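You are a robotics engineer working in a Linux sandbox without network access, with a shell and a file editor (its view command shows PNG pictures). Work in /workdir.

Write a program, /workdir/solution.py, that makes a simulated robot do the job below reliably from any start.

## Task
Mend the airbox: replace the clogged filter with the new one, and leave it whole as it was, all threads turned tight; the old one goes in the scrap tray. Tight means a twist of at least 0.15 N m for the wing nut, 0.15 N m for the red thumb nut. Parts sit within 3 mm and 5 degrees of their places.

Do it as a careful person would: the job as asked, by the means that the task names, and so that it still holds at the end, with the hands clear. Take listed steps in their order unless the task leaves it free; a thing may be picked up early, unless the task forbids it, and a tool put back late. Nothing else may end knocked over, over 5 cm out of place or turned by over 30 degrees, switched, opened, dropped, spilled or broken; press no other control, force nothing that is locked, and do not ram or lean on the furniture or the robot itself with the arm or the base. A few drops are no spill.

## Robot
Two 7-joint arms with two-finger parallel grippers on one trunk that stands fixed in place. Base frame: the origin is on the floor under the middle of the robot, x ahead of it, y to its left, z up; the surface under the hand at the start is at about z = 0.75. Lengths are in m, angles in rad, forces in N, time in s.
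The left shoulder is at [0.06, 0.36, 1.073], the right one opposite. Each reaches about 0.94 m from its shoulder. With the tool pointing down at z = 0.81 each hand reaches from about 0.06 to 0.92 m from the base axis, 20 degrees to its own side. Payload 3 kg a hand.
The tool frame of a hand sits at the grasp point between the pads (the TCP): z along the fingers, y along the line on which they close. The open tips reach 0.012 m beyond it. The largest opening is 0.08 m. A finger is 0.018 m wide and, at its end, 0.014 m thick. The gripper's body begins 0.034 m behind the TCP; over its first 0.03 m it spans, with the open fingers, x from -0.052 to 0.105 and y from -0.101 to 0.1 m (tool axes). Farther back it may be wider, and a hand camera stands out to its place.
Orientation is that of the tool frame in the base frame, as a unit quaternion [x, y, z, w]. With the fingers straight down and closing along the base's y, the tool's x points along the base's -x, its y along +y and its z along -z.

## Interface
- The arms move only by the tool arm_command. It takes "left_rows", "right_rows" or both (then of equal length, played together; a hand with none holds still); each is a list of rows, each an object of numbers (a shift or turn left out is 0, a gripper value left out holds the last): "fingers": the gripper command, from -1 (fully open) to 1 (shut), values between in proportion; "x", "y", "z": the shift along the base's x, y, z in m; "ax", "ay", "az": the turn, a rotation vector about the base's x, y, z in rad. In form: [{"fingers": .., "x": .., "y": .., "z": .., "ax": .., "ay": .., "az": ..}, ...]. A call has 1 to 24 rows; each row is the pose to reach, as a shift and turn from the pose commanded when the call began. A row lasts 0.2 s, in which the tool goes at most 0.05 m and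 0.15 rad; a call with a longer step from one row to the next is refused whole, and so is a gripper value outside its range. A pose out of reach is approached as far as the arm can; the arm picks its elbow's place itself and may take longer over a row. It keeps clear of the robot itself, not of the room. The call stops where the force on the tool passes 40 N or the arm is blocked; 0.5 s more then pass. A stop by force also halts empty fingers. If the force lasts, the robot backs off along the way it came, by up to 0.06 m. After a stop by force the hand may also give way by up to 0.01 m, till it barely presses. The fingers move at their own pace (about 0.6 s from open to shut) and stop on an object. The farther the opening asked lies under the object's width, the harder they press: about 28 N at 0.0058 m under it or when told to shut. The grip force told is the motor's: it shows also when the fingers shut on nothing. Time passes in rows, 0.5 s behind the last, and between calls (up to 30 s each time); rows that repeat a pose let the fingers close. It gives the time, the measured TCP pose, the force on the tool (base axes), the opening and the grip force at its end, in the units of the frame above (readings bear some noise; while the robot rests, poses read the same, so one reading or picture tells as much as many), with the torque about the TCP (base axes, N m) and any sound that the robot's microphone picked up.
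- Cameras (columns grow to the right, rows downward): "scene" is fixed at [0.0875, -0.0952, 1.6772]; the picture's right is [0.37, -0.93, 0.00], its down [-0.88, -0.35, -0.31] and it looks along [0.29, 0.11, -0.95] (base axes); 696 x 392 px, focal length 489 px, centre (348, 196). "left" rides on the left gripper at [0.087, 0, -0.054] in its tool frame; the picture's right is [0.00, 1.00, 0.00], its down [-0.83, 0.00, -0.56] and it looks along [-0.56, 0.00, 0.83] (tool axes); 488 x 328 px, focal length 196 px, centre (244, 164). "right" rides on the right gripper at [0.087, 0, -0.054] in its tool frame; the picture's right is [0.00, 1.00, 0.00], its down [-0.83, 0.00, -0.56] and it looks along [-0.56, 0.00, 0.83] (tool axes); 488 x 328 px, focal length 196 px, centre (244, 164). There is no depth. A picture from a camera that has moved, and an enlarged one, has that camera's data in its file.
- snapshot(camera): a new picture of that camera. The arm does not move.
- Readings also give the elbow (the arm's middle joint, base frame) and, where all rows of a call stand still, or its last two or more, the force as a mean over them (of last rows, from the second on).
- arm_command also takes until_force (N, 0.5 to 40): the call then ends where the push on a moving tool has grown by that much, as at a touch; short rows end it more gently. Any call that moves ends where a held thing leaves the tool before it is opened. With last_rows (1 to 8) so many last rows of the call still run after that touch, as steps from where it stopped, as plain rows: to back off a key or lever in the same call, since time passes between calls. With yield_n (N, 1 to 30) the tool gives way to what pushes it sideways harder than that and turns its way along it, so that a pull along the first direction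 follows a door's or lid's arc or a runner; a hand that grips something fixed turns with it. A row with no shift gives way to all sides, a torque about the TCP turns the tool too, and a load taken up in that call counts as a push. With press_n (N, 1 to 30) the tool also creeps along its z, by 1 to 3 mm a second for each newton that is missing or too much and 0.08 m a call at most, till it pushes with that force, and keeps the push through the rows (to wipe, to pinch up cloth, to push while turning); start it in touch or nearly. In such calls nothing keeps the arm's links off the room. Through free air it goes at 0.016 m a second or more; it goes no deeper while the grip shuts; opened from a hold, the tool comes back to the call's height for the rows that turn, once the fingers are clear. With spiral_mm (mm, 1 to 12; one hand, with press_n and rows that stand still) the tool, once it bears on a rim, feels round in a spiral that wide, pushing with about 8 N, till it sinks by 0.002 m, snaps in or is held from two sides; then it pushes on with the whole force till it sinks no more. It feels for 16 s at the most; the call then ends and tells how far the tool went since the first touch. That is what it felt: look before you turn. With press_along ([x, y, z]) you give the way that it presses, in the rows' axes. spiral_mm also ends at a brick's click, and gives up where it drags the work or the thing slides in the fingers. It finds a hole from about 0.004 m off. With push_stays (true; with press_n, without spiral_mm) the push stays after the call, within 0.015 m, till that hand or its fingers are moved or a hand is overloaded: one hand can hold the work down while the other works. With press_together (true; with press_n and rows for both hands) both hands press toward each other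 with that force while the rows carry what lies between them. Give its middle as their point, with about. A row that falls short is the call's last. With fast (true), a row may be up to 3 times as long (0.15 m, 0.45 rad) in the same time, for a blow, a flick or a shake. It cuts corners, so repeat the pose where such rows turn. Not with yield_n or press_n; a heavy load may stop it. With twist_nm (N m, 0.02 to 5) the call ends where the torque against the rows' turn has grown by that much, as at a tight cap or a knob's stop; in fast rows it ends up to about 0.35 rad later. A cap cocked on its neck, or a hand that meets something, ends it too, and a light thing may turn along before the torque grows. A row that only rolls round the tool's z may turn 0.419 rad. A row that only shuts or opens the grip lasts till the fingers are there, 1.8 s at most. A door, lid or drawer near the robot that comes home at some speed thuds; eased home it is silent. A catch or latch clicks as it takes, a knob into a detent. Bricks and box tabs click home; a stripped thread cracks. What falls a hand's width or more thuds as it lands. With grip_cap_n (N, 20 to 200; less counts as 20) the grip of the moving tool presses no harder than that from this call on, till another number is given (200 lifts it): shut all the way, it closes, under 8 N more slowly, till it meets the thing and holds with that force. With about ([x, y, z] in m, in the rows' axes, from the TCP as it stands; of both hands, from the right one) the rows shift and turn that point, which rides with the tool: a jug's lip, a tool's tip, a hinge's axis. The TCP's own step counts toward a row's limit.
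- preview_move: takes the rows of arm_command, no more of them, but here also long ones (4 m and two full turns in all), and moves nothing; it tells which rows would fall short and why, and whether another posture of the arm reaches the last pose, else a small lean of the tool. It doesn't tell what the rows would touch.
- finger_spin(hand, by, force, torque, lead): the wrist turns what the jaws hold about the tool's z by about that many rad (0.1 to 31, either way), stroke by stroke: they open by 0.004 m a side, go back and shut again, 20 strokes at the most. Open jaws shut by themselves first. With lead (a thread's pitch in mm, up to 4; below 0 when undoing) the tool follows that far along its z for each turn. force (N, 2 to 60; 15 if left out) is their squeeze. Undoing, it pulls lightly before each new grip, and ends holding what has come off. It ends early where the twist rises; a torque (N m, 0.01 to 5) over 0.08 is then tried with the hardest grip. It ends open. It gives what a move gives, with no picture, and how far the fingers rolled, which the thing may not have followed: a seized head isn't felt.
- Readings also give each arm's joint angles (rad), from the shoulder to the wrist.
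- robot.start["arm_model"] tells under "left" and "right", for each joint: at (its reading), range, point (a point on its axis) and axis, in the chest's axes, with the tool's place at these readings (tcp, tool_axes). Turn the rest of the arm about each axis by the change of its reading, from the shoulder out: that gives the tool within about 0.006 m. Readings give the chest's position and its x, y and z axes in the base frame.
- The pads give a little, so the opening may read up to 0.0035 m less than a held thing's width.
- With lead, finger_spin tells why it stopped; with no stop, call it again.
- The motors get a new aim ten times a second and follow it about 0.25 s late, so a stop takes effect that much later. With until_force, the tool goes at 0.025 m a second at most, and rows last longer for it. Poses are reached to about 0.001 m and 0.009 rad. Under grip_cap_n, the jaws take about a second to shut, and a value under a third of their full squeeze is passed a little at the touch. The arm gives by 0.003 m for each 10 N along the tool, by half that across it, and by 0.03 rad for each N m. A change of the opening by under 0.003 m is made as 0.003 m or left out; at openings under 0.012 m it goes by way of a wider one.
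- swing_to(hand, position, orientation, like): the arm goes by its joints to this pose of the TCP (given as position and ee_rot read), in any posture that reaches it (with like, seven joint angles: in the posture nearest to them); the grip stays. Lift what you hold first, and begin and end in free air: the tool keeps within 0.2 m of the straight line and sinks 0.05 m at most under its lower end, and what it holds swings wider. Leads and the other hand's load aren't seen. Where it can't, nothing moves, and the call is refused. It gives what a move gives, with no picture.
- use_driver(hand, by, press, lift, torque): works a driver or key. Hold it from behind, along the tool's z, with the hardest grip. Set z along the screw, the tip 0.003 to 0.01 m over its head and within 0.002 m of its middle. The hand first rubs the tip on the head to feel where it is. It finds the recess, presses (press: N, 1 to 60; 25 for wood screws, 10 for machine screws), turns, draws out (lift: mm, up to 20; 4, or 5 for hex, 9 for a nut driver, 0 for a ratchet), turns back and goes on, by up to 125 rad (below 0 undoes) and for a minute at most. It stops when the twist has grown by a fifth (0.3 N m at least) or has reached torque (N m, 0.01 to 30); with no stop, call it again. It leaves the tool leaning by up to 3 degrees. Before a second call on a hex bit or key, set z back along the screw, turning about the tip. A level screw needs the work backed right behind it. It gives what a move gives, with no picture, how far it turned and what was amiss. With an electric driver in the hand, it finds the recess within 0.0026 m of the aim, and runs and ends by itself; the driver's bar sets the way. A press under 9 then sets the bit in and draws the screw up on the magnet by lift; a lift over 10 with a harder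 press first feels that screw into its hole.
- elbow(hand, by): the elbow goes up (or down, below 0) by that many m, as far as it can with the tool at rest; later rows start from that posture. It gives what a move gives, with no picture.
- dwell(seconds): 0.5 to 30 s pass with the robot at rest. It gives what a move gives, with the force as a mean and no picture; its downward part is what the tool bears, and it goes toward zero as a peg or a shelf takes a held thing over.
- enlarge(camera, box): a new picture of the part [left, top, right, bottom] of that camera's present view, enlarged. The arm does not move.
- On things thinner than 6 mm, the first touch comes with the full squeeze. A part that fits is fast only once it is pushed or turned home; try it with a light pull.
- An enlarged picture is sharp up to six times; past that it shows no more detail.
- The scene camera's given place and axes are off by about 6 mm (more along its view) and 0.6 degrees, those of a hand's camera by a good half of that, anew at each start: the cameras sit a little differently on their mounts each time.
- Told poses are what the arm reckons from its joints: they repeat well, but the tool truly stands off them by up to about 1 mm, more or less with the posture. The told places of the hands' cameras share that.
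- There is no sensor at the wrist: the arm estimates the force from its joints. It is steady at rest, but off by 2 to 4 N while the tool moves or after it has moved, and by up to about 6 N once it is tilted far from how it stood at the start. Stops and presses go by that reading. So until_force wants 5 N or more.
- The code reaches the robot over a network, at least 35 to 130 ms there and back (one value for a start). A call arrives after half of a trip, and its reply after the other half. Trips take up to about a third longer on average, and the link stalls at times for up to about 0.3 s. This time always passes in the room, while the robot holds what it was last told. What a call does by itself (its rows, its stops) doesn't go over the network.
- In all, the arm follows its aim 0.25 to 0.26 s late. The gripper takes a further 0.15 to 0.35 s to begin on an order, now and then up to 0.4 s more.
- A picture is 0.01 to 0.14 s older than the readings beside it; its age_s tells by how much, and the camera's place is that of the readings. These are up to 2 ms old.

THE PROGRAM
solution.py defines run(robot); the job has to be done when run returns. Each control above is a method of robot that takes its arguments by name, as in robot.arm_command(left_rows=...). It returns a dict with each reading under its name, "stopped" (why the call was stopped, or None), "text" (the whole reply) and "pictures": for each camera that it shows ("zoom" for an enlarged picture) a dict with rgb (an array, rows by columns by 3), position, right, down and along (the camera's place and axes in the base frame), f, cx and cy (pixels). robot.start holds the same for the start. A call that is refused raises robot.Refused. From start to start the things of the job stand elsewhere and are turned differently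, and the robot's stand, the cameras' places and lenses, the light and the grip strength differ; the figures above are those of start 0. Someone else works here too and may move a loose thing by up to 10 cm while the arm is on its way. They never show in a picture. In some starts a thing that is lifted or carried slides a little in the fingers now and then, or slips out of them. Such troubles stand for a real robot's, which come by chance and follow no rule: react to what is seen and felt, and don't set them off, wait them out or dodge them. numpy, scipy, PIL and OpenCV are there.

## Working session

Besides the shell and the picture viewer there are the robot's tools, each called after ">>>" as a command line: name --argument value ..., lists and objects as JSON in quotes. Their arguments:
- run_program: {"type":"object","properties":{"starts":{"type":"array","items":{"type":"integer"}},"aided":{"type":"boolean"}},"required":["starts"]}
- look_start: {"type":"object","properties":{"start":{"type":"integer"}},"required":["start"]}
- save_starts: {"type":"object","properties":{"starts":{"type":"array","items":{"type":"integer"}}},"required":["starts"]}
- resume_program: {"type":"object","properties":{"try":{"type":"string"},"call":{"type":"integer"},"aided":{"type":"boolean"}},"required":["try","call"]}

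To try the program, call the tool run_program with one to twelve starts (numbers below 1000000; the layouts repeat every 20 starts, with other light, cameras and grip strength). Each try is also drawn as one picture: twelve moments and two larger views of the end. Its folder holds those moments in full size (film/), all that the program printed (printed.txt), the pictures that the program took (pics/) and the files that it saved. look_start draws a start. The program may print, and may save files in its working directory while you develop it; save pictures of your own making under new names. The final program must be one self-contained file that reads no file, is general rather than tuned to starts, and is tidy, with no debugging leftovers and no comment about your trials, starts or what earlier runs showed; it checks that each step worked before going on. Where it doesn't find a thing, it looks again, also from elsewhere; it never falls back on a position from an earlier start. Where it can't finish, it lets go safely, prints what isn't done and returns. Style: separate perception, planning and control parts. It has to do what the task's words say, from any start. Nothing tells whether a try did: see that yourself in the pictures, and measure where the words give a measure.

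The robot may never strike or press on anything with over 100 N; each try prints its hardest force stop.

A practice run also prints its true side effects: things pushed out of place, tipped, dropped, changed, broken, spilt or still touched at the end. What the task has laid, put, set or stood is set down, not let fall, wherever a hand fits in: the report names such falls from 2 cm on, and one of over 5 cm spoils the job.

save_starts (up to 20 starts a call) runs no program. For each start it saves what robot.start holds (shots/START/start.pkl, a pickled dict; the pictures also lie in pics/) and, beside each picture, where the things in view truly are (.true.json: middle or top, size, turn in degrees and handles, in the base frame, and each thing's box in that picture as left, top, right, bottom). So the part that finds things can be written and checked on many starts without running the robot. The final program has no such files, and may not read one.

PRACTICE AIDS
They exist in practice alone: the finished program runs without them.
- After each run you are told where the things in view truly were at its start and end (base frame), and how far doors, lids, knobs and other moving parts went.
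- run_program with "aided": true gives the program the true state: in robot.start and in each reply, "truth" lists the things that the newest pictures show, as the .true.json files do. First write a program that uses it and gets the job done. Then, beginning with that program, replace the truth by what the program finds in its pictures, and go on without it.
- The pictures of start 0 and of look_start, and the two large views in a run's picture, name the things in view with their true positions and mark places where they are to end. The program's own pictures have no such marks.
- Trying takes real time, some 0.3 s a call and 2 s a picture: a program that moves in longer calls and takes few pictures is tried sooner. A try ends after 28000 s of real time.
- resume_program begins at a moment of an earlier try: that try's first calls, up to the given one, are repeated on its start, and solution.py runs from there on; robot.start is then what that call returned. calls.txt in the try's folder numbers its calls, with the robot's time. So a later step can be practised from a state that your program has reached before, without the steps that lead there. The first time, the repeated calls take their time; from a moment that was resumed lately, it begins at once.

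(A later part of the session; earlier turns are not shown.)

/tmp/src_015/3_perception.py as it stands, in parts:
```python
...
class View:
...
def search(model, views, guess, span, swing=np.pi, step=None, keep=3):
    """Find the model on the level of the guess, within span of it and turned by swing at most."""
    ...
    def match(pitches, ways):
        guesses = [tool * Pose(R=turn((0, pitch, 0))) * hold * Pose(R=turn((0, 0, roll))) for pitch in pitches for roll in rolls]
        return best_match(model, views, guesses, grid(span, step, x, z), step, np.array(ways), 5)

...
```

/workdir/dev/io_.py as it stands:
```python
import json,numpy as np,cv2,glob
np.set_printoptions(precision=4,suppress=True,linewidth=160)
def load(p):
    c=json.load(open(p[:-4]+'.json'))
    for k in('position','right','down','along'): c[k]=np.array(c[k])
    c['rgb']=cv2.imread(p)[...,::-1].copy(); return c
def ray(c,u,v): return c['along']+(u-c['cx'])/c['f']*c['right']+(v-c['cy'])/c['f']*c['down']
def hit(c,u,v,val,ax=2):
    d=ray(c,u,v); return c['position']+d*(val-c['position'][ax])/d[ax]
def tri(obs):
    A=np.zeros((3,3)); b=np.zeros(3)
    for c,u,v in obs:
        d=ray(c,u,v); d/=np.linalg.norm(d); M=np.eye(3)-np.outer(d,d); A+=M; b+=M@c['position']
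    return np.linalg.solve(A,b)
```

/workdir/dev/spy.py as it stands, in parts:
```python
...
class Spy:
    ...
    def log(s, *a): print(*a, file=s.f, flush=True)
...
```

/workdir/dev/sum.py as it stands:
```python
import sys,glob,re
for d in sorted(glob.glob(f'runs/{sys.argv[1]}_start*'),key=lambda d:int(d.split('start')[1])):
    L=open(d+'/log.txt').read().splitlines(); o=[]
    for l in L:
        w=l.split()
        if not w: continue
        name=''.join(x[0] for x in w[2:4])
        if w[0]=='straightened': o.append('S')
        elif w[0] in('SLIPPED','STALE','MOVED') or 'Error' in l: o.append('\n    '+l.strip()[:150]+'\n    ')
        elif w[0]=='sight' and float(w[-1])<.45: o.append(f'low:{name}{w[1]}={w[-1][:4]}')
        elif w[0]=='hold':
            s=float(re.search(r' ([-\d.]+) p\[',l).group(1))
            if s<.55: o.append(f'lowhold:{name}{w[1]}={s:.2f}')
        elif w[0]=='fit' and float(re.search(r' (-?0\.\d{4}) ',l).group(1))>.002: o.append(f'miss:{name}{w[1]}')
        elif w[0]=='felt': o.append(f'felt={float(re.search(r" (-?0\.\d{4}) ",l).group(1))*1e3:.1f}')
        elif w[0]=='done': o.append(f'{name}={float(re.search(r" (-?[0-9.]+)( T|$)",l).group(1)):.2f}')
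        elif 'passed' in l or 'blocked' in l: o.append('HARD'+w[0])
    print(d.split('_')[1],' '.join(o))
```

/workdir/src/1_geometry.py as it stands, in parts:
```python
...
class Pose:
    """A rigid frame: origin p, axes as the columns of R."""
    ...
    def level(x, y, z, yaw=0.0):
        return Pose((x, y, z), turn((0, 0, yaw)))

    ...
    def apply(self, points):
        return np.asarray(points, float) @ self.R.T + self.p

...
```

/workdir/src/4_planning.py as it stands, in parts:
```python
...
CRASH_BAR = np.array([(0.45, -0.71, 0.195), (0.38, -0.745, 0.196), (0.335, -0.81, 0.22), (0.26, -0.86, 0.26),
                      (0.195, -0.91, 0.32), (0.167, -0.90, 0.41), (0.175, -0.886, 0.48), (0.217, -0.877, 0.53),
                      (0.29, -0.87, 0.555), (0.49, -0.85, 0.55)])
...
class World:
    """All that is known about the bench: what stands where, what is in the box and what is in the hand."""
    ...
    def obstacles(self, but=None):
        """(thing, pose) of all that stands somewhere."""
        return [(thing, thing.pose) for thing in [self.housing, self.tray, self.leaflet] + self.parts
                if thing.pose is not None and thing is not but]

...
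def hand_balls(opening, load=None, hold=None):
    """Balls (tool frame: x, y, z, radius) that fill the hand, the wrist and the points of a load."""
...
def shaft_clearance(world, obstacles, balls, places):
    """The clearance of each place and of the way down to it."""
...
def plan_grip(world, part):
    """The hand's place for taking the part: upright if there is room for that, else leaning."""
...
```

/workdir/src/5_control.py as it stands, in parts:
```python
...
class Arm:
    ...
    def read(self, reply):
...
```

>>> run_program --starts '[17,23,30,31,32,33,34,35,36,37,38,39]' --aided true

```text
start 17: the program ran to its end; ended at 1008 s after 639 calls; force stops 0; side effects: none; picture: runs/023_start17/film.png
truly, at the start (base frame, m): air filter housing middle [0.399, 0.022, 0.795], turned -94.0 degrees; new filter middle [0.427, -0.254, 0.779], turned -159.0 degrees; housing cover middle [0.385, 0.023, 0.836], turned -94.0 degrees; red thumb nut middle [0.391, 0.103, 0.833], turned -94.0 degrees; red thumb nut middle [0.379, -0.057, 0.833], turned -94.0 degrees; scrap tray top [0.311, 0.214, 0.754], turned -89.0 degrees; airbox leaflet middle [0.661, 0.019, 0.883], turned -100.0 degrees; scrap tray middle [0.311, 0.214, 0.765], turned -89.0 degrees
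truly, at the end (base frame, m): air filter housing middle [0.391, 0.019, 0.795], turned -98.0 degrees; housing cover middle [0.377, 0.021, 0.836], turned -99.0 degrees; red thumb nut middle [0.388, 0.1, 0.833], turned -112.0 degrees; red thumb nut middle [0.365, -0.058, 0.833], turned -114.0 degrees; clogged filter middle [0.312, 0.215, 0.783], turned -89.0 degrees; scrap tray middle [0.311, 0.214, 0.765], turned -89.0 degrees; airbox leaflet middle [0.661, 0.019, 0.883], turned -100.0 degrees
The wing nut is tight at 0.29 N m.
The right thumb nut is tight at 0.30 N m.
The left thumb nut is tight at 0.26 N m.
cpu 38

start 23: the program ran to its end; ended at 233 s after 161 calls; force stops 0; side effects: none; picture: runs/023_start23/film.png
truly, at the start (base frame, m): air filter housing middle [0.369, 0.045, 0.795], turned -92.0 degrees; new filter middle [0.424, -0.173, 0.779], turned 11.0 degrees; housing cover middle [0.355, 0.046, 0.836], turned -92.0 degrees; red thumb nut middle [0.358, 0.126, 0.833], turned -92.0 degrees; red thumb nut middle [0.352, -0.034, 0.833], turned -92.0 degrees; scrap tray top [0.381, 0.297, 0.754], turned -100.0 degrees; scrap tray middle [0.381, 0.297, 0.765], turned -100.0 degrees; airbox leaflet middle [0.6, 0.126, 0.883], turned -83.0 degrees
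truly, at the end (base frame, m): air filter housing middle [0.368, 0.045, 0.795], turned -92.0 degrees; new filter middle [0.424, -0.173, 0.779], turned 11.0 degrees; housing cover middle [0.354, 0.046, 0.836], turned -92.0 degrees; red thumb nut middle [0.357, 0.126, 0.833], turned -92.0 degrees; red thumb nut middle [0.436, -0.231, 0.761], turned -19.0 degrees; scrap tray top [0.381, 0.297, 0.754], turned -100.0 degrees; airbox leaflet middle [0.6, 0.126, 0.883], turned -83.0 degrees
Not done: the hand did not get round the right thumb nut
cpu 12

start 30: the program ran to its end; ended at 988 s after 641 calls; force stops 0; side effects: none; picture: runs/023_start30/film.png
truly, at the start (base frame, m): air filter housing middle [0.374, -0.01, 0.795], turned -98.0 degrees; new filter middle [0.393, -0.202, 0.779], turned 155.0 degrees; housing cover middle [0.36, -0.009, 0.836], turned -98.0 degrees; red thumb nut middle [0.371, 0.071, 0.833], turned -98.0 degrees; red thumb nut middle [0.35, -0.088, 0.833], turned -98.0 degrees; scrap tray top [0.43, 0.308, 0.754], turned -99.0 degrees; airbox leaflet middle [0.616, -0.027, 0.883], turned -91.0 degrees; scrap tray middle [0.43, 0.308, 0.765], turned -99.0 degrees
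truly, at the end (base frame, m): air filter housing middle [0.368, -0.012, 0.795], turned -104.0 degrees; housing cover middle [0.355, -0.009, 0.836], turned -105.0 degrees; red thumb nut middle [0.374, 0.069, 0.833], turned 147.0 degrees; red thumb nut middle [0.334, -0.086, 0.833], turned -152.0 degrees; clogged filter middle [0.429, 0.308, 0.783], turned -89.0 degrees; scrap tray top [0.43, 0.308, 0.754], turned -99.0 degrees; airbox leaflet middle [0.616, -0.027, 0.883], turned -91.0 degrees; scrap tray middle [0.43, 0.308, 0.765], turned -99.0 degrees
The wing nut is tight at 0.28 N m.
The right thumb nut is tight at 0.24 N m.
The left thumb nut is tight at 0.26 N m.
cpu 32

start 31: the program ran to its end; ended at 551 s after 342 calls; force stops 0; side effects: none; picture: runs/023_start31/film.png
truly, at the start (base frame, m): air filter housing middle [0.482, 0.052, 0.795], turned -90.0 degrees; new filter middle [0.55, -0.203, 0.779], turned -144.0 degrees; housing cover middle [0.468, 0.051, 0.836], turned -90.0 degrees; red thumb nut middle [0.467, 0.131, 0.833], turned -90.0 degrees; red thumb nut middle [0.468, -0.029, 0.833], turned -90.0 degrees; scrap tray top [0.447, 0.28, 0.754], turned -106.0 degrees; scrap tray middle [0.447, 0.28, 0.765], turned -106.0 degrees; airbox leaflet middle [0.775, 0.01, 0.883], turned -102.0 degrees
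truly, at the end (base frame, m): air filter housing middle [0.483, 0.052, 0.795], turned -87.0 degrees; new filter middle [0.469, 0.051, 0.783], turned -141.0 degrees; filter end plate middle [0.488, -0.207, 0.761], turned -112.0 degrees; housing cover middle [0.413, -0.19, 0.766], turned -90.0 degrees; wing nut middle [0.532, -0.322, 0.758], turned 150.0 degrees; red thumb nut middle [0.377, -0.347, 0.759], turned -110.0 degrees; red thumb nut middle [0.388, -0.43, 0.759], turned -28.0 degrees; clogged filter middle [0.448, 0.276, 0.783], turned -89.0 degrees; scrap tray top [0.447, 0.28, 0.754], turned -106.0 degrees; airbox leaflet middle [0.775, 0.01, 0.883], turned -102.0 degrees
Not done: the hand did not get round the end plate
cpu 26

start 32: the program ran to its end; ended at 597 s after 349 calls; force stops 0; side effects: none; picture: runs/023_start32/film.png
truly, at the start (base frame, m): air filter housing middle [0.5, -0.082, 0.795], turned -125.0 degrees; new filter middle [0.504, -0.382, 0.779], turned 117.0 degrees; housing cover middle [0.488, -0.074, 0.836], turned -125.0 degrees; red thumb nut middle [0.533, -0.008, 0.833], turned -125.0 degrees; red thumb nut middle [0.443, -0.14, 0.833], turned -125.0 degrees; scrap tray top [0.497, 0.166, 0.754], turned -121.0 degrees; airbox leaflet middle [0.769, 0.023, 0.883], turned -90.0 degrees; scrap tray middle [0.497, 0.166, 0.765], turned -121.0 degrees
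truly, at the end (base frame, m): air filter housing middle [0.499, -0.078, 0.795], turned -112.0 degrees; new filter middle [0.486, -0.073, 0.783], turned 95.0 degrees; filter end plate middle [0.487, -0.073, 0.819], turned -98.0 degrees; housing cover middle [0.652, -0.29, 0.766], turned -30.0 degrees; wing nut middle [0.451, -0.54, 0.758], turned 135.0 degrees; red thumb nut middle [0.399, 0.202, 0.759], turned -116.0 degrees; red thumb nut middle [0.616, 0.143, 0.759], turned -87.0 degrees; clogged filter middle [0.498, 0.166, 0.783], turned -78.0 degrees; scrap tray top [0.497, 0.166, 0.754], turned -121.0 degrees; scrap tray middle [0.497, 0.166, 0.765], turned -121.0 degrees; airbox leaflet middle [0.769, 0.023, 0.883], turned -90.0 degrees
Not done: no safe way for the hand
cpu 29

start 33: the program ran to its end; ended at 1060 s after 674 calls; force stops 0; side effects: none; picture: runs/023_start33/film.png
truly, at the start (base frame, m): air filter housing middle [0.515, -0.159, 0.795], turned -91.0 degrees; new filter middle [0.565, -0.421, 0.779], turned 129.0 degrees; housing cover middle [0.501, -0.159, 0.836], turned -91.0 degrees; red thumb nut middle [0.502, -0.079, 0.833], turned -91.0 degrees; red thumb nut middle [0.5, -0.239, 0.833], turned -91.0 degrees; airbox leaflet middle [0.797, -0.189, 0.883], turned -88.0 degrees; scrap tray middle [0.482, 0.077, 0.765], turned -84.0 degrees
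truly, at the end (base frame, m): air filter housing middle [0.509, -0.166, 0.795], turned -99.0 degrees; housing cover middle [0.495, -0.163, 0.836], turned -99.0 degrees; red thumb nut middle [0.507, -0.085, 0.833], turned -105.0 degrees; red thumb nut middle [0.483, -0.243, 0.833], turned -74.0 degrees; clogged filter middle [0.483, 0.077, 0.783], turned -90.0 degrees; scrap tray top [0.482, 0.077, 0.754], turned -84.0 degrees; scrap tray middle [0.482, 0.077, 0.765], turned -84.0 degrees; airbox leaflet middle [0.797, -0.189, 0.883], turned -88.0 degrees
The wing nut is tight at 0.27 N m.
The right thumb nut is tight at 0.16 N m.
The left thumb nut is tight at 0.15 N m.
cpu 39

start 34: the program ran to its end; ended at 983 s after 629 calls; force stops 0; side effects: none; picture: runs/023_start34/film.png
truly, at the start (base frame, m): air filter housing middle [0.45, -0.116, 0.795], turned -76.0 degrees; new filter middle [0.361, -0.352, 0.779], turned 61.0 degrees; housing cover middle [0.436, -0.12, 0.836], turned -76.0 degrees; red thumb nut middle [0.417, -0.042, 0.833], turned -76.0 degrees; red thumb nut middle [0.456, -0.197, 0.833], turned -76.0 degrees; scrap tray top [0.408, 0.143, 0.754], turned -101.0 degrees; scrap tray middle [0.408, 0.143, 0.765], turned -101.0 degrees; airbox leaflet middle [0.695, -0.077, 0.883], turned -87.0 degrees
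truly, at the end (base frame, m): air filter housing middle [0.447, -0.124, 0.795], turned -91.0 degrees; new filter middle [0.434, -0.125, 0.783], turned 43.0 degrees; housing cover middle [0.434, -0.125, 0.836], turned -91.0 degrees; red thumb nut middle [0.434, -0.044, 0.833], turned -106.0 degrees; red thumb nut middle [0.432, -0.204, 0.833], turned -91.0 degrees; clogged filter middle [0.409, 0.142, 0.783], turned -90.0 degrees; scrap tray top [0.408, 0.143, 0.754], turned -101.0 degrees; airbox leaflet middle [0.695, -0.077, 0.883], turned -87.0 degrees; scrap tray middle [0.408, 0.143, 0.765], turned -101.0 degrees
The wing nut is tight at 0.28 N m.
The right thumb nut is tight at 0.25 N m.
The left thumb nut is tight at 0.26 N m.
cpu 38

start 35: the program ran to its end; ended at 1067 s after 660 calls; force stops 0; side effects: none; picture: runs/023_start35/film.png
truly, at the start (base frame, m): air filter housing middle [0.521, -0.105, 0.795], turned -102.0 degrees; new filter middle [0.588, -0.399, 0.779], turned -149.0 degrees; housing cover middle [0.507, -0.102, 0.836], turned -102.0 degrees; red thumb nut middle [0.523, -0.024, 0.833], turned -102.0 degrees; red thumb nut middle [0.491, -0.181, 0.833], turned -102.0 degrees; scrap tray top [0.517, 0.111, 0.754], turned -109.0 degrees; scrap tray middle [0.517, 0.111, 0.765], turned -109.0 degrees; airbox leaflet middle [0.819, -0.091, 0.883], turned -105.0 degrees
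truly, at the end (base frame, m): air filter housing middle [0.521, -0.107, 0.795], turned -100.0 degrees; new filter middle [0.507, -0.105, 0.783], turned -152.0 degrees; housing cover middle [0.507, -0.105, 0.836], turned -100.0 degrees; red thumb nut middle [0.52, -0.026, 0.833], turned -59.0 degrees; red thumb nut middle [0.493, -0.184, 0.833], turned 61.0 degrees; clogged filter middle [0.517, 0.112, 0.783], turned -78.0 degrees; scrap tray top [0.517, 0.111, 0.754], turned -109.0 degrees; scrap tray middle [0.517, 0.111, 0.765], turned -109.0 degrees; airbox leaflet middle [0.819, -0.091, 0.883], turned -105.0 degrees
The wing nut is tight at 0.29 N m.
The right thumb nut is tight at 0.32 N m.
The left thumb nut is tight at 0.28 N m.
cpu 39

start 36: the program ran to its end; ended at 769 s after 476 calls; force stops 6, the hardest at 45 N; side effects: ab lid is still touched; picture: runs/023_start36/film.png
truly, at the start (base frame, m): air filter housing middle [0.49, -0.044, 0.795], turned -93.0 degrees; new filter middle [0.447, -0.278, 0.779], turned 117.0 degrees; housing cover middle [0.476, -0.043, 0.836], turned -93.0 degrees; red thumb nut middle [0.481, 0.037, 0.833], turned -93.0 degrees; red thumb nut middle [0.471, -0.123, 0.833], turned -93.0 degrees; scrap tray top [0.487, 0.181, 0.754], turned -99.0 degrees; scrap tray middle [0.487, 0.181, 0.765], turned -99.0 degrees; airbox leaflet middle [0.712, -0.054, 0.883], turned -94.0 degrees
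truly, at the end (base frame, m): air filter housing middle [0.492, -0.042, 0.795], turned -87.0 degrees; housing cover middle [0.479, -0.042, 0.836], turned -86.0 degrees; red thumb nut middle [0.591, 0.166, 0.759], turned -115.0 degrees; red thumb nut middle [0.46, -0.179, 0.759], turned -5.0 degrees; clogged filter middle [0.483, 0.175, 0.783], turned -94.0 degrees; scrap tray top [0.487, 0.182, 0.754], turned -99.0 degrees; airbox leaflet middle [0.712, -0.054, 0.883], turned -94.0 degrees; scrap tray middle [0.487, 0.182, 0.765], turned -99.0 degrees
The wing nut is tight at 0.30 N m.
Not done: no safe way for the hand
cpu 32

start 37: the program ran to its end; ended at 1025 s after 645 calls; force stops 0; side effects: none; picture: runs/023_start37/film.png
truly, at the start (base frame, m): air filter housing middle [0.399, 0.022, 0.795], turned -94.0 degrees; new filter middle [0.427, -0.254, 0.779], turned -159.0 degrees; housing cover middle [0.385, 0.023, 0.836], turned -94.0 degrees; red thumb nut middle [0.391, 0.103, 0.833], turned -94.0 degrees; red thumb nut middle [0.379, -0.057, 0.833], turned -94.0 degrees; scrap tray top [0.311, 0.214, 0.754], turned -89.0 degrees; airbox leaflet middle [0.661, 0.019, 0.883], turned -100.0 degrees; scrap tray middle [0.311, 0.214, 0.765], turned -89.0 degrees
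truly, at the end (base frame, m): air filter housing middle [0.398, 0.021, 0.795], turned -93.0 degrees; housing cover middle [0.384, 0.021, 0.836], turned -93.0 degrees; red thumb nut middle [0.388, 0.101, 0.833], turned -117.0 degrees; red thumb nut middle [0.38, -0.059, 0.833], turned -117.0 degrees; clogged filter middle [0.312, 0.213, 0.783], turned -87.0 degrees; scrap tray top [0.311, 0.214, 0.754], turned -89.0 degrees; scrap tray middle [0.311, 0.214, 0.765], turned -89.0 degrees; airbox leaflet middle [0.661, 0.019, 0.883], turned -100.0 degrees
The wing nut is tight at 0.28 N m.
The right thumb nut is tight at 0.31 N m.
The left thumb nut is tight at 0.34 N m.
cpu 35

start 38: the program ran to its end; ended at 1014 s after 669 calls; force stops 0; side effects: none; picture: runs/023_start38/film.png
truly, at the start (base frame, m): air filter housing middle [0.462, -0.004, 0.795], turned -93.0 degrees; new filter middle [0.447, -0.265, 0.779], turned 42.0 degrees; housing cover middle [0.448, -0.004, 0.836], turned -93.0 degrees; red thumb nut middle [0.452, 0.076, 0.833], turned -93.0 degrees; red thumb nut middle [0.443, -0.084, 0.833], turned -93.0 degrees; scrap tray top [0.503, 0.275, 0.754], turned -105.0 degrees; scrap tray middle [0.503, 0.275, 0.765], turned -105.0 degrees; airbox leaflet middle [0.717, -0.009, 0.883], turned -94.0 degrees
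truly, at the end (base frame, m): air filter housing middle [0.462, -0.008, 0.795], turned -95.0 degrees; housing cover middle [0.447, -0.007, 0.836], turned -95.0 degrees; red thumb nut middle [0.455, 0.073, 0.833], turned -83.0 degrees; red thumb nut middle [0.441, -0.087, 0.833], turned -104.0 degrees; clogged filter middle [0.503, 0.278, 0.783], turned -87.0 degrees; scrap tray top [0.503, 0.275, 0.754], turned -105.0 degrees; airbox leaflet middle [0.717, -0.009, 0.883], turned -94.0 degrees; scrap tray middle [0.503, 0.275, 0.765], turned -105.0 degrees
The wing nut is tight at 0.28 N m.
The right thumb nut is tight at 0.22 N m.
The left thumb nut is tight at 0.30 N m.
cpu 48

start 39: the program ran to its end; ended at 1040 s after 664 calls; force stops 0; side effects: none; picture: runs/023_start39/film.png
truly, at the start (base frame, m): air filter housing middle [0.473, -0.176, 0.795], turned -88.0 degrees; new filter middle [0.404, -0.419, 0.779], turned -12.0 degrees; housing cover middle [0.459, -0.176, 0.836], turned -88.0 degrees; red thumb nut middle [0.456, -0.096, 0.833], turned -88.0 degrees; red thumb nut middle [0.462, -0.256, 0.833], turned -88.0 degrees; scrap tray top [0.506, 0.043, 0.754], turned -64.0 degrees; airbox leaflet middle [0.775, -0.109, 0.883], turned -104.0 degrees; scrap tray middle [0.506, 0.043, 0.765], turned -64.0 degrees
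truly, at the end (base frame, m): air filter housing middle [0.399, -0.151, 0.795], turned -149.0 degrees; housing cover middle [0.392, -0.139, 0.836], turned -149.0 degrees; red thumb nut middle [0.46, -0.097, 0.833], turned -173.0 degrees; red thumb nut middle [0.323, -0.18, 0.833], turned -133.0 degrees; clogged filter middle [0.506, 0.043, 0.783], turned -89.0 degrees; scrap tray top [0.506, 0.043, 0.754], turned -64.0 degrees; scrap tray middle [0.506, 0.043, 0.765], turned -64.0 degrees; airbox leaflet middle [0.775, -0.109, 0.883], turned -104.0 degrees
The wing nut is tight at 0.32 N m.
The right thumb nut is tight at 0.22 N m.
The left thumb nut is tight at 0.23 N m.
cpu 41
```

```bash
cd /workdir; python3 dev/sum.py 023 | cut -c1-330
```

```text
start17 S S S wn=0.29 miss:rtc470 felt=-0.7 rt=0.30 lt=0.26
start23 S 
    SLIPPED c84 right thumb nut [ 0.44 -0.26  0.81] T([0.436, -0.231, 0.761], -19.0, 83) H([0.368, 0.045], -92.0)
     
    STALE c88 right thumb nut [ 0.44 -0.26] -> [0.436, -0.231, 0.761] -19.0 83
     S low:rtc96=0.32 S low:rtc108=0.31 S low:rtc120=0.31 S low:rtc132=0.30 S low:rtc144=0.31 S low:rtc156=0.29
start30 S S S miss:wnc326 felt=-2.9 wn=0.28 rt=0.24 lt=0.26
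start31 S 
    SLIPPED c300 end plate [ 0.46 -0.15  0.88] T([0.487, -0.207, 0.761], -112.0, 5) H([0.483, 0.052], -87.0)
     
    STALE c303 end plate [ 0.46 -0.15] -> [0.487, -0.207, 0.761] -112.0 5
    
start32 S S S S S S S S S S 
    STALE c342 wing nut [ 0.41 -0.47] -> [0.451, -0.54, 0.758] 135.0 0
     low:wnc342=0.07 S
start33 S 
    STALE c281 end plate [0.66 0.08] -> [0.723, 0.094, 0.757] -119.0 0
     low:epc281=0.05 wn=0.27 S rt=0.16 
    SLIPPED c566 left thumb nut [ 0.66 -0.33  0.87] T([0.665, -0.331, 0.759], -74.0, 0) H([0.512, -0.165], -97.0)
     lt=0.15
start34 S S S lowhold:epc221=0.54 wn=0.28 rt=0.25 lt=0.26
start35 S S S S S S S wn=0.29 S S rt=0.32 lt=0.28
start36 S S S wn=0.30 
    SLIPPED c452 right thumb nut [ 0.48 -0.12  0.88] T([0.46, -0.179, 0.759], -5.0, 0) H([0.49, -0.044], -87.0)
     
    STALE c453 right thumb nut [ 0.48 -0.13] -> [0.46, -0.179, 0.759] -5.0 0
     low:rtc453=0.07 HARDc459 HARDc462 HARDc465 S HARDc470 HARDc473 HARDc476
start37 S S miss:wnc327 felt=-2.6 S wn=0.28 S rt=0.31 lt=0.34
start38 S S S wn=0.28 low:hac435=0.17 low:hac440=0.22 S rt=0.22 lt=0.30
start39 S wn=0.32 miss:c0c427 felt=9.8 lowhold:cac436=0.54 rt=0.22 
    STALE c633 right thumb nut [ 0.46 -0.26] -> [0.379, -0.236, 0.833] -105.0 0
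     
    STALE c633 cover [ 0.46 -0.18] -> [0.42, -0.166, 0.836] -121.0 0
     
    STALE c633 new filter [ 0.46 -0.18] -> [0.42, -0.167, 0.783] -43.0 0
     
    STALE c633 housing [ 0.46 -0.18] -> [0.432, -0.174, 0.795] -121.0 0
     
    MOVED 633 air filter housing [0.47, -0.179, 0.795] -93.0 [0.432, -0.174, 0.795] -121.0
     
    STALE c641 right thumb nut [ 0.46 -0.26] -> [0.324, -0.181, 0.833] -133.0 0
     
    STALE c641 cover [ 0.46 -0.18] -> [0.393, -0.139, 0.836] -149.0 0
     
    STALE c641 new filter [ 0.46 -0.18] -> [0.393, -0.14, 0.783] -71.0 0
     
    STALE c641 housing [ 0.46 -0.18] -> [0.4, -0.152, 0.795] -149.0 0
     
    MOVED 641 air filter housing [0.432, -0.174, 0.795] -121.0 [0.4, -0.152, 0.795] -149.0
     lt=0.23
```

```bash
cd /workdir && cat > dev/tw.py <<'E'
import sys,re
L=open(f'runs/{sys.argv[1]}/log.txt').read().splitlines(); o=[]
for l in L:
    if l.startswith('step'):
        m=re.match(r'step c(\d+) (.*?) (-?\d+\.\d+) (-?\d+\.\d+) (-?\d+\.\d+) (-?\d+\.\d+) (\d+\.\d+)(.*)',l)
        t=re.search(r'T\(\[(.*?)\], ([-\d.]+), \d+\) H\(\[(.*?)\], ([-\d.]+)',m[8])
        o.append(f"{float(m[3]):.1f}:{float(m[4])*100:.0f}/{float(m[6]):.0f}"+(f"[{float(t[2]):.0f},{float(t[4]):.0f}]" if t else ''))
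    elif l.startswith('done'): print(l[:40],'|',' '.join(o[-int(sys.argv[2]):]),'\n'); o=[]
E
python3 dev/tw.py 023_start39 45; python3 dev/tw.py 023_start33 45;  python3 dev/tw.py 023_start34 30
```

```text
done c401 wing nut 0.3236 T([0.461, -0.1 | 3.4:2/5 3.2:-4/8 3.1:1/10 2.9:-5/10 2.8:-1/10 2.7:-7/10 2.5:-1/10 2.4:6/10 2.2:-14/11 2.1:6/10 2.0:-10/10 1.8:2/5 1.7:12/9[116,-89] 1.6:6/9 1.5:-1/11 1.3:5/12 1.2:4/12 1.1:-7/9 0.9:7/10 0.8:8/10[87,-89] 0.7:4/11 0.6:17/11[77,-89] 0.5:19/11[73,-89] 0.4:21/12[69,-89] 0.3:24/10[66,-89] 0.3:27/12[62,-89] 0.2:36/12[58,-89] 0.1:44/12[55,-89] 

done c535 right thumb nut 0.2184 T([0.46 | 3.4:2/6 3.2:3/9 3.1:-6/10 2.9:-6/10 2.8:8/9[29,-89] 2.7:5/12 2.6:-2/10 2.5:-9/8 2.3:-7/12 2.2:8/10[-7,-89] 2.1:2/10 2.0:-1/10 1.8:-1/9 1.7:2/11 1.5:-4/9 1.4:1/13 1.3:9/8[-60,-89] 1.2:18/12[-64,-89] 1.1:19/10[-68,-89] 1.1:27/10[-71,-89] 1.0:30/11[-73,-89] 0.9:25/10[-73,-89] 0.8:19/10[-73,-89] 0.8:10/7[-74,-89] 

done c655 left thumb nut 0.2324 T([0.46, | 3.4:-2/4 3.2:-8/6 3.1:-15/14 2.9:1/10 2.8:-16/8 2.7:-16/11 2.5:-18/12 2.4:-10/8 2.2:-5/11 2.1:-14/11 2.0:-9/13 1.8:-0/11 1.7:1/10 1.5:-3/11 1.4:7/12 1.3:-1/9 1.1:21/11[-96,-89] 1.1:22/11[-98,-90] 1.0:21/8[-100,-90] 0.9:12/10[-100,-90] 0.8:5/10 0.7:3/7 0.6:1/4 0.4:16/4[-101,-90] 0.3:-1/2 0.2:20/-0[-107,-90] 0.1:24/1[-109,-90] 0.1:19/0[-112,-93] 0.0:3/-0 -0.1:5/-1 -0.3:5/-1 -0.4:15/-1[-140,-121] -0.5:6/-1 -0.6:-12/-1 -0.8:6/-1 -0.9:6/-0 -1.1:10/6[-168,-149] -1.1:19/11[-169,-149] -1.2:34/10[-171,-149] -1.3:21/11[-173,-149] -1.3:29/14[-173,-149] -1.4:23/11[-173,-149] -1.5:10/9[-173,-149] 

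done c419 wing nut 0.2743 T([0.498, -0.1 | 3.4:-2/7 3.2:-4/7 3.1:12/10[16,-95] 3.0:4/9 2.9:17/9[5,-95] 2.8:21/10[1,-95] 2.7:15/7[-3,-95] 2.7:7/8 2.5:-3/8 2.4:-4/9 2.2:9/8[-31,-95] 2.2:14/9[-34,-95] 2.1:0/8 2.0:4/6 1.8:8/9[-54,-95] 1.8:2/12 1.6:-1/10 1.5:3/10 1.3:-1/11 1.2:-5/6 1.1:11/8[-89,-95] 1.0:-11/10 0.8:7/9 0.7:2/10 0.6:12/14[-107,-95] 0.5:3/10 0.3:13/9[-119,-95] 0.3:31/9[-122,-95] 0.2:30/11[-125,-95] 0.1:35/11[-129,-95] 

done c546 right thumb nut 0.1567 T([0.48 | 3.4:-4/6 3.2:-3/10 3.1:5/10 2.9:2/10 2.8:1/12 2.7:-7/12 2.5:8/10[16,-97] 2.5:16/11[12,-97] 2.4:2/13 2.2:7/11 2.1:3/12 2.0:10/10[-16,-97] 1.9:5/12 1.8:8/10 1.6:-9/13 1.5:11/12[-45,-97] 1.4:8/10 1.3:-1/13 1.1:5/10 1.0:20/12[-71,-97] 0.9:21/9[-72,-97] 0.8:18/10[-72,-97] 0.8:23/12[-72,-97] 0.7:9/9[-72,-97] 0.6:7/11 0.5:15/9[-72,-97] 0.4:25/10[-73,-97] 

done c665 left thumb nut 0.1515 T([0.507 | 3.4:-4/8 3.2:-0/9 3.1:-1/9 2.9:-9/12 2.8:-2/12 2.7:-3/9 2.5:5/13 2.4:0/11 2.2:1/11 2.1:6/12 2.0:4/11 1.8:-1/10 1.7:1/10 1.5:6/12 1.4:13/10[-73,-97] 1.3:3/12 1.2:8/12 1.1:18/12[-92,-97] 1.0:17/10[-93,-97] 0.9:15/8[-93,-97] 0.8:11/10[-93,-97] 0.8:7/12 0.6:5/9 0.5:18/8[-94,-97] 0.4:14/8[-96,-97] 0.3:20/6[-99,-97] 0.3:26/5[-101,-97] 0.2:27/4[-103,-98] 0.1:2/3 0.0:14/1[-105,-99] -0.1:11/-0[-105,-99] 

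done c406 wing nut 0.2795 T([0.434, -0.1 | 3.4:-4/6 3.2:-8/10 3.1:2/11 2.9:-14/14 2.8:-5/10 2.7:-1/12 2.5:1/9 2.4:-9/11 2.2:-9/12 2.1:3/11 2.0:0/13 1.8:-7/12 1.7:-5/7 1.5:9/9[121,-89] 1.5:-12/13 1.3:-3/14 1.2:-3/10 1.1:-3/11 0.9:14/11[85,-89] 0.8:9/12[82,-89] 0.8:2/12 0.6:2/12 0.5:10/8[82,-89] 0.4:20/12[79,-89] 0.3:26/12[75,-89] 0.3:20/15[71,-89] 0.2:31/13[68,-89] 0.1:33/10[64,-89] 0.1:34/12[61,-89] 

done c529 right thumb nut 0.2513 T([0.43 | 3.4:-4/7 3.2:1/7 3.1:2/12 2.9:-1/12 2.8:5/13 2.7:-3/9 2.5:-10/8 2.4:-14/12 2.2:-10/12 2.1:-2/11 2.0:-6/10 1.8:-8/9 1.7:6/12 1.5:-1/9 1.4:-1/12 1.3:13/9[-76,-90] 1.2:16/10[-80,-90] 1.1:17/13[-84,-90] 1.1:25/10[-87,-90] 1.0:29/9[-89,-90] 0.9:17/8[-90,-90] 0.8:32/11[-90,-90] 0.8:25/9[-91,-90] 

done c620 left thumb nut 0.2634 T([0.434 | 3.4:-8/6 3.2:-15/11 3.1:4/14 2.9:-8/14 2.8:-6/14 2.7:-5/12 2.5:-5/12 2.4:-18/11 2.2:-0/15 2.1:-8/14 2.0:-0/15 1.8:7/13 1.7:4/13 1.5:-1/13 1.4:2/12 1.3:16/12[-84,-91] 1.2:21/15[-88,-91] 1.1:15/12[-92,-91] 1.1:16/15[-96,-91] 1.0:23/13[-100,-91] 0.9:32/15[-103,-91] 0.8:26/14[-105,-91] 0.8:34/13[-106,-91] 
```

```bash
cd /workdir && sed -i 's|{float(m\[6\]):.0f}"|{float(m[6]):.0f}/{float(m[7])*1e4%100:.0f}"|' dev/tw.py && python3 dev/tw.py 023_start39 45 | tail -4 | cut -c1-900; python3 dev/tw.py 023_start35 26| tail -4;  python3 dev/tw.py 023_start30 26| tail -4; for s in 17 30 33 34 35 37 38 39; do grep -o 'w0.023 g[0-9.]*' runs/023_start$s/log.txt | head -1; done | tr '\n' ' '
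```

```text
done c535 right thumb nut 0.2184 T([0.46 | 3.4:2/6/7 3.2:3/9/7 3.1:-6/10/7 2.9:-6/10/7 2.8:8/9/7[29,-89] 2.7:5/12/6 2.6:-2/10/6 2.5:-9/8/6 2.3:-7/12/6 2.2:8/10/6[-7,-89] 2.1:2/10/5 2.0:-1/10/5 1.8:-1/9/4 1.7:2/11/4 1.5:-4/9/4 1.4:1/13/3 1.3:9/8/3[-60,-89] 1.2:18/12/2[-64,-89] 1.1:19/10/2[-68,-89] 1.1:27/10/1[-71,-89] 1.0:30/11/1[-73,-89] 0.9:25/10/98[-73,-89] 0.8:19/10/95[-73,-89] 0.8:10/7/93[-74,-89] 

done c655 left thumb nut 0.2324 T([0.46, | 3.4:-2/4/3 3.2:-8/6/2 3.1:-15/14/2 2.9:1/10/1 2.8:-16/8/1 2.7:-16/11/0 2.5:-18/12/0 2.4:-10/8/99 2.2:-5/11/99 2.1:-14/11/98 2.0:-9/13/98 1.8:-0/11/97 1.7:1/10/97 1.5:-3/11/96 1.4:7/12/95 1.3:-1/9/95 1.1:21/11/94[-96,-89] 1.1:22/11/93[-98,-90] 1.0:21/8/89[-100,-90] 0.9:12/10/86[-100,-90] 0.8:5/10/82 0.7:3/7/76 0.6:1/4/74 0.4:16/4/71[-101,-90] 0.3:-1/2/70 0.2:20/-0/71[-107,-90] 0.1:24/1/71[-109,-90] 0.1:19/0/72[-112,-93] 0.0:3/-0/85 -0.1:5/-1/90 -0.3:5/-1/80 -0.4:15/-1/77[-140,-121] -0.5:6/-1/83 -0.6:-12/-1/79 -0.8:6/-1/79 -0.9:6/-0/82 -1.1:10/6/12[-168,-149] -1.1:19/11/12[-169,-149] -1.2:34/10/11[-171,-149] -1.3:21/11/11[-173,-149] -1.3:29/14/9[-173,-149] -1.4:23/11/6[-173,-149] -1.5:10/9/0[-173,-149] 

done c552 right thumb nut 0.3178 T([0.49 | 3.4:5/6/9 3.2:-1/9/9 3.1:-3/13/8 2.9:2/9/8 2.8:7/12/8 2.7:-2/8/7 2.5:2/12/7 2.4:8/12/6[146,-99] 2.3:5/9/6 2.2:-8/12/6 2.0:2/11/6 1.9:-5/8/6 1.8:-1/12/5 1.6:2/12/5 1.5:2/11/5 1.3:4/11/5 1.2:5/10/4 1.1:24/11/4[70,-99] 1.0:31/11/4[66,-99] 0.9:31/8/4[63,-99] 0.8:37/10/0[62,-99] 0.8:29/10/97[62,-99] 0.7:32/9/95[62,-99] 

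done c651 left thumb nut 0.2838 T([0.52, | 3.2:9/12/10[77,-100] 3.1:4/11/10 3.0:4/11/10 2.9:3/14/7 2.7:7/10/7 2.6:6/11/7 2.5:4/12/6 2.3:10/11/6[25,-100] 2.2:6/13/6 2.1:13/11/5[13,-100] 2.0:-1/12/5 1.9:2/11/5 1.8:3/10/4 1.6:4/12/3 1.5:5/11/2 1.3:-5/12/2 1.2:8/11/1 1.1:15/10/0[-45,-100] 1.0:8/10/99[-45,-100] 0.9:20/12/96[-47,-100] 0.8:22/12/94[-50,-100] 0.8:24/12/91[-53,-100] 0.7:33/11/89[-55,-100] 0.6:29/12/87[-58,-100] 0.6:29/10/84[-59,-100] 0.5:27/10/81[-59,-100] 

done c538 right thumb nut 0.2370 T([0.33 | 2.9:4/7/6 2.8:-1/8/6 2.7:10/13/5[-48,-104] 2.6:11/10/5[-52,-104] 2.5:9/9/5[-56,-104] 2.5:4/10/5 2.3:14/9/5[-68,-104] 2.2:13/10/4[-72,-104] 2.2:5/9/4 2.0:9/14/4[-84,-104] 2.0:10/9/4[-88,-104] 1.9:2/8/4 1.8:-3/8/3 1.6:1/12/2 1.5:5/8/2 1.3:0/15/2 1.2:20/9/1[-132,-104] 1.1:14/8/0[-134,-104] 1.1:19/8/0[-137,-104] 1.0:3/8/98 0.8:18/10/96[-142,-104] 0.8:23/10/95[-145,-104] 0.7:32/6/94[-147,-104] 0.6:29/12/92[-149,-104] 0.6:23/7/90[-151,-104] 0.5:14/10/84[-151,-104] 

done c632 left thumb nut 0.2603 T([0.374 | 3.4:-2/6/8 3.2:6/10/9 3.1:12/12/8[-85,-104] 3.0:1/5/8 2.9:2/11/7 2.7:-10/12/6 2.6:9/8/3[-113,-104] 2.5:6/10/3 2.4:2/11/2 2.2:5/10/1 2.1:6/12/1 2.0:-1/7/0 1.8:-2/10/99 1.7:2/9/1 1.5:3/12/1 1.4:-4/8/0 1.3:11/11/99[169,-104] 1.2:9/12/99[165,-104] 1.1:13/8/98[161,-104] 1.1:20/11/96[158,-104] 1.0:28/11/96[154,-104] 0.9:30/13/95[151,-104] 0.8:27/10/93[148,-104] 0.8:29/7/90[147,-104] 0.7:19/10/86[147,-104] 

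w0.023 g28.4 w0.023 g35.3 w0.023 g42.1 w0.023 g33.8 w0.023 g41.3 w0.023 g27.0 w0.023 g27.1 
```

```bash
cd /workdir && for s in 17 33 34 35 38; do python3 dev/tw.py 023_start$s 16 | head -1 | cut -c40-; done; grep -A12 'SLIPPED' runs/023_start36/log.txt | cut -c1-170; grep -B5 'SLIPPED' runs/023_start36/log.txt | cut -c1-170
```

```text
1 | 1.7:3/12/18 1.5:3/9/17 1.4:-0/10/16 1.3:5/10/16 1.1:3/10/14 1.0:1/10/12 0.8:7/9/14 0.7:1/10/13 0.6:14/11/12[73,-96] 0.5:16/11/12[69,-96] 0.4:8/11/12 0.3:16/12/12[58,-96] 0.2:25/9/12[54,-96] 0.1:24/11/12[51,-96] 0.1:37/10/12[47,-96] 0.0:28/9/12[43,-96] 
1 | 1.8:8/9/28[-54,-95] 1.8:2/12/29 1.6:-1/10/29 1.5:3/10/28 1.3:-1/11/26 1.2:-5/6/25 1.1:11/8/21[-89,-95] 1.0:-11/10/18 0.8:7/9/15 0.7:2/10/14 0.6:12/14/13[-107,-95] 0.5:3/10/13 0.3:13/9/11[-119,-95] 0.3:31/9/10[-122,-95] 0.2:30/11/10[-125,-95] 0.1:35/11/10[-129,-95] 
1 | 1.5:9/9/29[121,-89] 1.5:-12/13/29 1.3:-3/14/29 1.2:-3/10/27 1.1:-3/11/27 0.9:14/11/27[85,-89] 0.8:9/12/27[82,-89] 0.8:2/12/25 0.6:2/12/22 0.5:10/8/20[82,-89] 0.4:20/12/20[79,-89] 0.3:26/12/19[75,-89] 0.3:20/15/19[71,-89] 0.2:31/13/17[68,-89] 0.1:33/10/17[64,-89] 0.1:34/12/17[61,-89] 
1 | 1.5:-2/10/12 1.4:-6/11/12 1.3:5/13/12 1.1:10/10/13[93,-94] 1.1:-1/12/28 0.9:-1/15/27 0.8:8/12/26[85,-98] 0.7:10/12/26[81,-98] 0.6:6/11/25 0.5:10/11/23[70,-99] 0.4:12/12/22[66,-99] 0.3:22/11/21[63,-99] 0.3:22/12/21[59,-99] 0.2:16/9/21[55,-99] 0.1:36/11/20[52,-99] 0.1:42/10/20[49,-99] 
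0 | 1.7:6/10/32 1.5:3/10/32 1.4:7/12/31 1.3:3/11/31 1.1:5/12/28 1.0:-4/10/22 0.8:-9/8/17 0.7:7/10/17 0.6:9/11/17[75,-93] 0.5:10/11/16[72,-93] 0.4:20/11/15[68,-93] 0.3:19/12/15[65,-93] 0.3:23/12/15[61,-93] 0.2:19/13/15[57,-93] 0.1:30/12/14[54,-93] 0.1:39/8/14[50,-93] 
SLIPPED c452 right thumb nut [ 0.48 -0.12  0.88] T([0.46, -0.179, 0.759], -5.0, 0) H([0.49, -0.044], -87.0)
STALE c453 right thumb nut [ 0.48 -0.13] -> [0.46, -0.179, 0.759] -5.0 0
sight c453 right thumb nut at[0.4891, -0.1178, 0.824] yaw3.2 err[29.14 61.22 74.  ] tyaw85.0 tilt0 0.0725
  c454 t745 n3  p[0.4779, -0.1245, 0.9222] y-0.00 F[1.3, -0.6, -2.1] Mz-0.15 w0.0359 g0.1 q0.2,0.1  
  c455 t746 n1  p[0.478, -0.1238, 0.9178] y0.00 F[1.0, -0.8, -0.5] Mz-0.03 w0.0359 g0.1 q0.2,0.1  
sight c457 right thumb nut at[0.4604, -0.1792, 0.75] yaw2.9 err[ 0.41 -0.18  0.  ] tyaw85.0 tilt0 0.8387
  c458 t747 n3  p[0.4602, -0.1796, 0.9179] y0.00 F[1.4, 0.2, -1.7] Mz0.02 w0.0359 g0.1 q-0.1,0.1  
  c459 t749 n4  p[0.4615, -0.1783, 0.8358] y0.00 F[0.3, -2.0, 2.4] Mz0.0 w0.0359 g0.0 q0.2,0.1 STOP row 4 : force on tool passed its limit at 40 N (readings are 
  c460 t750 n2  p[0.4609, -0.1789, 0.8709] y0.00 F[0.9, -0.2, -1.1] Mz0.04 w0.0359 g0.1 q0.1,0.1  
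  c461 t751 n1  p[0.4601, -0.1796, 0.8714] y0.00 F[0.4, 0.1, -1.2] Mz0.06 w0.0359 g0.2 q0.1,0.1  
  c462 t752 n3  p[0.4605, -0.1794, 0.8361] y0.00 F[-0.8, -1.2, 0.5] Mz0.11 w0.0359 g0.1 q0.2,0.1 STOP row 3 : force on tool passed its limit at 40 N (readings are 
  c463 t753 n2  p[0.46, -0.1795, 0.8958] y0.00 F[1.1, -1.8, -0.7] Mz-0.06 w0.0359 g0.0 q-0.0,0.1  
  c464 t754 n1  p[0.4602, -0.1794, 0.8957] y0.00 F[0.8, -1.8, -0.6] Mz-0.06 w0.0359 g0.0 q-0.0,0.1  
  c447 t736 n4  p[0.53, -0.3623, 0.8775] y-0.52 F[1.3, -0.9, -1.5] Mz-0.1 w0.0229 g36.6 q0.1,-0.2  
  c448 t739 n9  p[0.4812, -0.1242, 0.8772] y0.05 F[0.5, -0.3, 0.1] Mz0.04 w0.0 g28.0 q0.1,0.1 STOP row 9 : held thing left tool; commanded pose is now measured thud
  c449 t741 n0 {'seconds': 1.5} p[0.4813, -0.1243, 0.8772] y0.05 F[0.6, -0.3, -0.1] Mz0.04 w0.0 g28.3 q0.1,0.1  
  c450 t742 n1  p[0.4813, -0.1243, 0.8772] y0.05 F[0.7, -0.4, 0.0] Mz0.04 w0.0359 g0.1 q0.1,0.1  
  c451 t744 n4  p[0.4808, -0.1244, 0.923] y0.05 F[1.5, -1.1, -1.9] Mz-0.01 w0.0359 g0.0 q0.0,0.1  
SLIPPED c452 right thumb nut [ 0.48 -0.12  0.88] T([0.46, -0.179, 0.759], -5.0, 0) H([0.49, -0.044], -87.0)
```

```bash
cd /workdir && tail -16 runs/023_start32/log.txt | cut -c1-150; cat > dev/st.py <<'E'
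from bundle import *; import pickle,time
np.set_printoptions(precision=3, suppress=True, linewidth=200)
def state(run,k=None):
    S=pickle.load(open(f'runs/{run}/states.pkl','rb')); st=S[max(S) if k is None else k]; w=World()
    T={t.name:t for t in w.parts+[w.housing,w.tray,w.leaflet]}; un=lambda p:p and Pose(*p)
    for n,p in st['things'].items(): T[n].pose=un(p)
    w.corner,w.inside=un(st['corner']),[T[n] for n in st['inside']]; return w
E
python3 - <<'E'
import sys; sys.path.insert(0,'dev')
from st import *
w=state('023_start32'); p=w.wing_nut; p.pose=Pose.level(.451,-.54,.75,np.radians(225))
print(w.corner.p, w.corner.yaw, w.corner.apply(CRASH_BAR))
g=plan_grip(w,p); print(g, shaft_clearance(w,w.obstacles(but=p),hand_balls(p.ready),g[None]))
E
```

```text
  c335 t576 n1  p[0.41, -0.4711, 0.8102] y0.58 F[-0.2, -2.1, -0.9] Mz0.03 w0.0434 g0.0 q0.1,0.0  
  c336 t577 n1  p[0.4089, -0.4706, 0.8009] y0.58 F[0.3, -0.3, -0.5] Mz-0.01 w0.0434 g0.1 q0.2,0.0  
  c337 t578 n1  p[0.4096, -0.4707, 0.7878] y0.58 F[-0.7, -0.9, 0.4] Mz-0.02 w0.0434 g0.1 q0.2,0.0  
  c338 t580 n6 {'until_force': 8} p[0.4104, -0.4707, 0.7652] y0.58 F[-2.0, 0.4, 0.8] Mz-0.14 w0.0434 g0.0 q0.3,0.0  
  c339 t582 n1  p[0.4104, -0.4708, 0.7651] y0.58 F[-1.5, 0.5, 1.1] Mz-0.13 w0.0 g22.9 q0.3,0.0  
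  c340 t583 n1  p[0.4104, -0.4708, 0.7651] y0.58 F[-1.5, 0.5, 1.0] Mz-0.13 w0.0463 g0.1 q0.3,0.0  
  c341 t584 n4  p[0.4097, -0.4701, 0.8103] y0.58 F[-0.3, -0.9, -1.6] Mz-0.23 w0.0463 g0.0 q0.1,0.0  
STALE c342 wing nut [ 0.41 -0.47] -> [0.451, -0.54, 0.758] 135.0 0
sight c342 wing nut at[0.4089, -0.4739, 0.75] yaw-48.4 err[-42.07  66.08   0.  ] tyaw225.0 tilt0 0.0787
  c343 t586 n4  p[0.4099, -0.4704, 0.9158] y0.58 F[-0.5, 1.0, -2.5] Mz-0.3 w0.0463 g0.0 q-0.3,0.0  
  c344 t588 n3  p[0.407, -0.4722, 0.9157] y0.53 F[1.7, 0.1, -1.6] Mz-0.28 w0.0463 g0.1 q-0.2,0.1  
sight c346 wing nut at[0.4521, -0.5403, 0.75] yaw44.5 err[ 1.09 -0.28  0.  ] tyaw225.0 tilt0 0.5597
  c347 t590 n2  p[0.4065, -0.4718, 0.9689] y0.53 F[1.2, 0.0, -0.5] Mz-0.2 w0.0463 g0.2 q-0.3,0.1  
  c348 t594 n14  p[0.4657, -0.0731, 0.9694] y0.00 F[0.0, -1.3, -1.0] Mz-0.15 w0.0463 g0.1 q-0.0,0.7  
  c349 t597 n0 {'hand': 'right', 'position': [0.466499887151618, -0.07225741083692058, 0.97], 'like': [0.6159777086689879, 0.0, 0.0, 2.372, 0.0, 0.775
straightened c349 [-0.06 -0.01  0.68  2.37  0.01  0.78  0.61]
[0.329 0.298 0.75 ] -0.0 [[ 0.779 -0.412  0.945]
 [ 0.709 -0.447  0.946]
 [ 0.664 -0.512  0.97 ]
 [ 0.589 -0.562  1.01 ]
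 [ 0.524 -0.612  1.07 ]
 [ 0.496 -0.602  1.16 ]
 [ 0.504 -0.588  1.23 ]
 [ 0.546 -0.579  1.28 ]
 [ 0.619 -0.572  1.305]
 [ 0.819 -0.552  1.3  ]]
[ 0.451 -0.54   0.765  0.785  0.   ] [-0.014]
```

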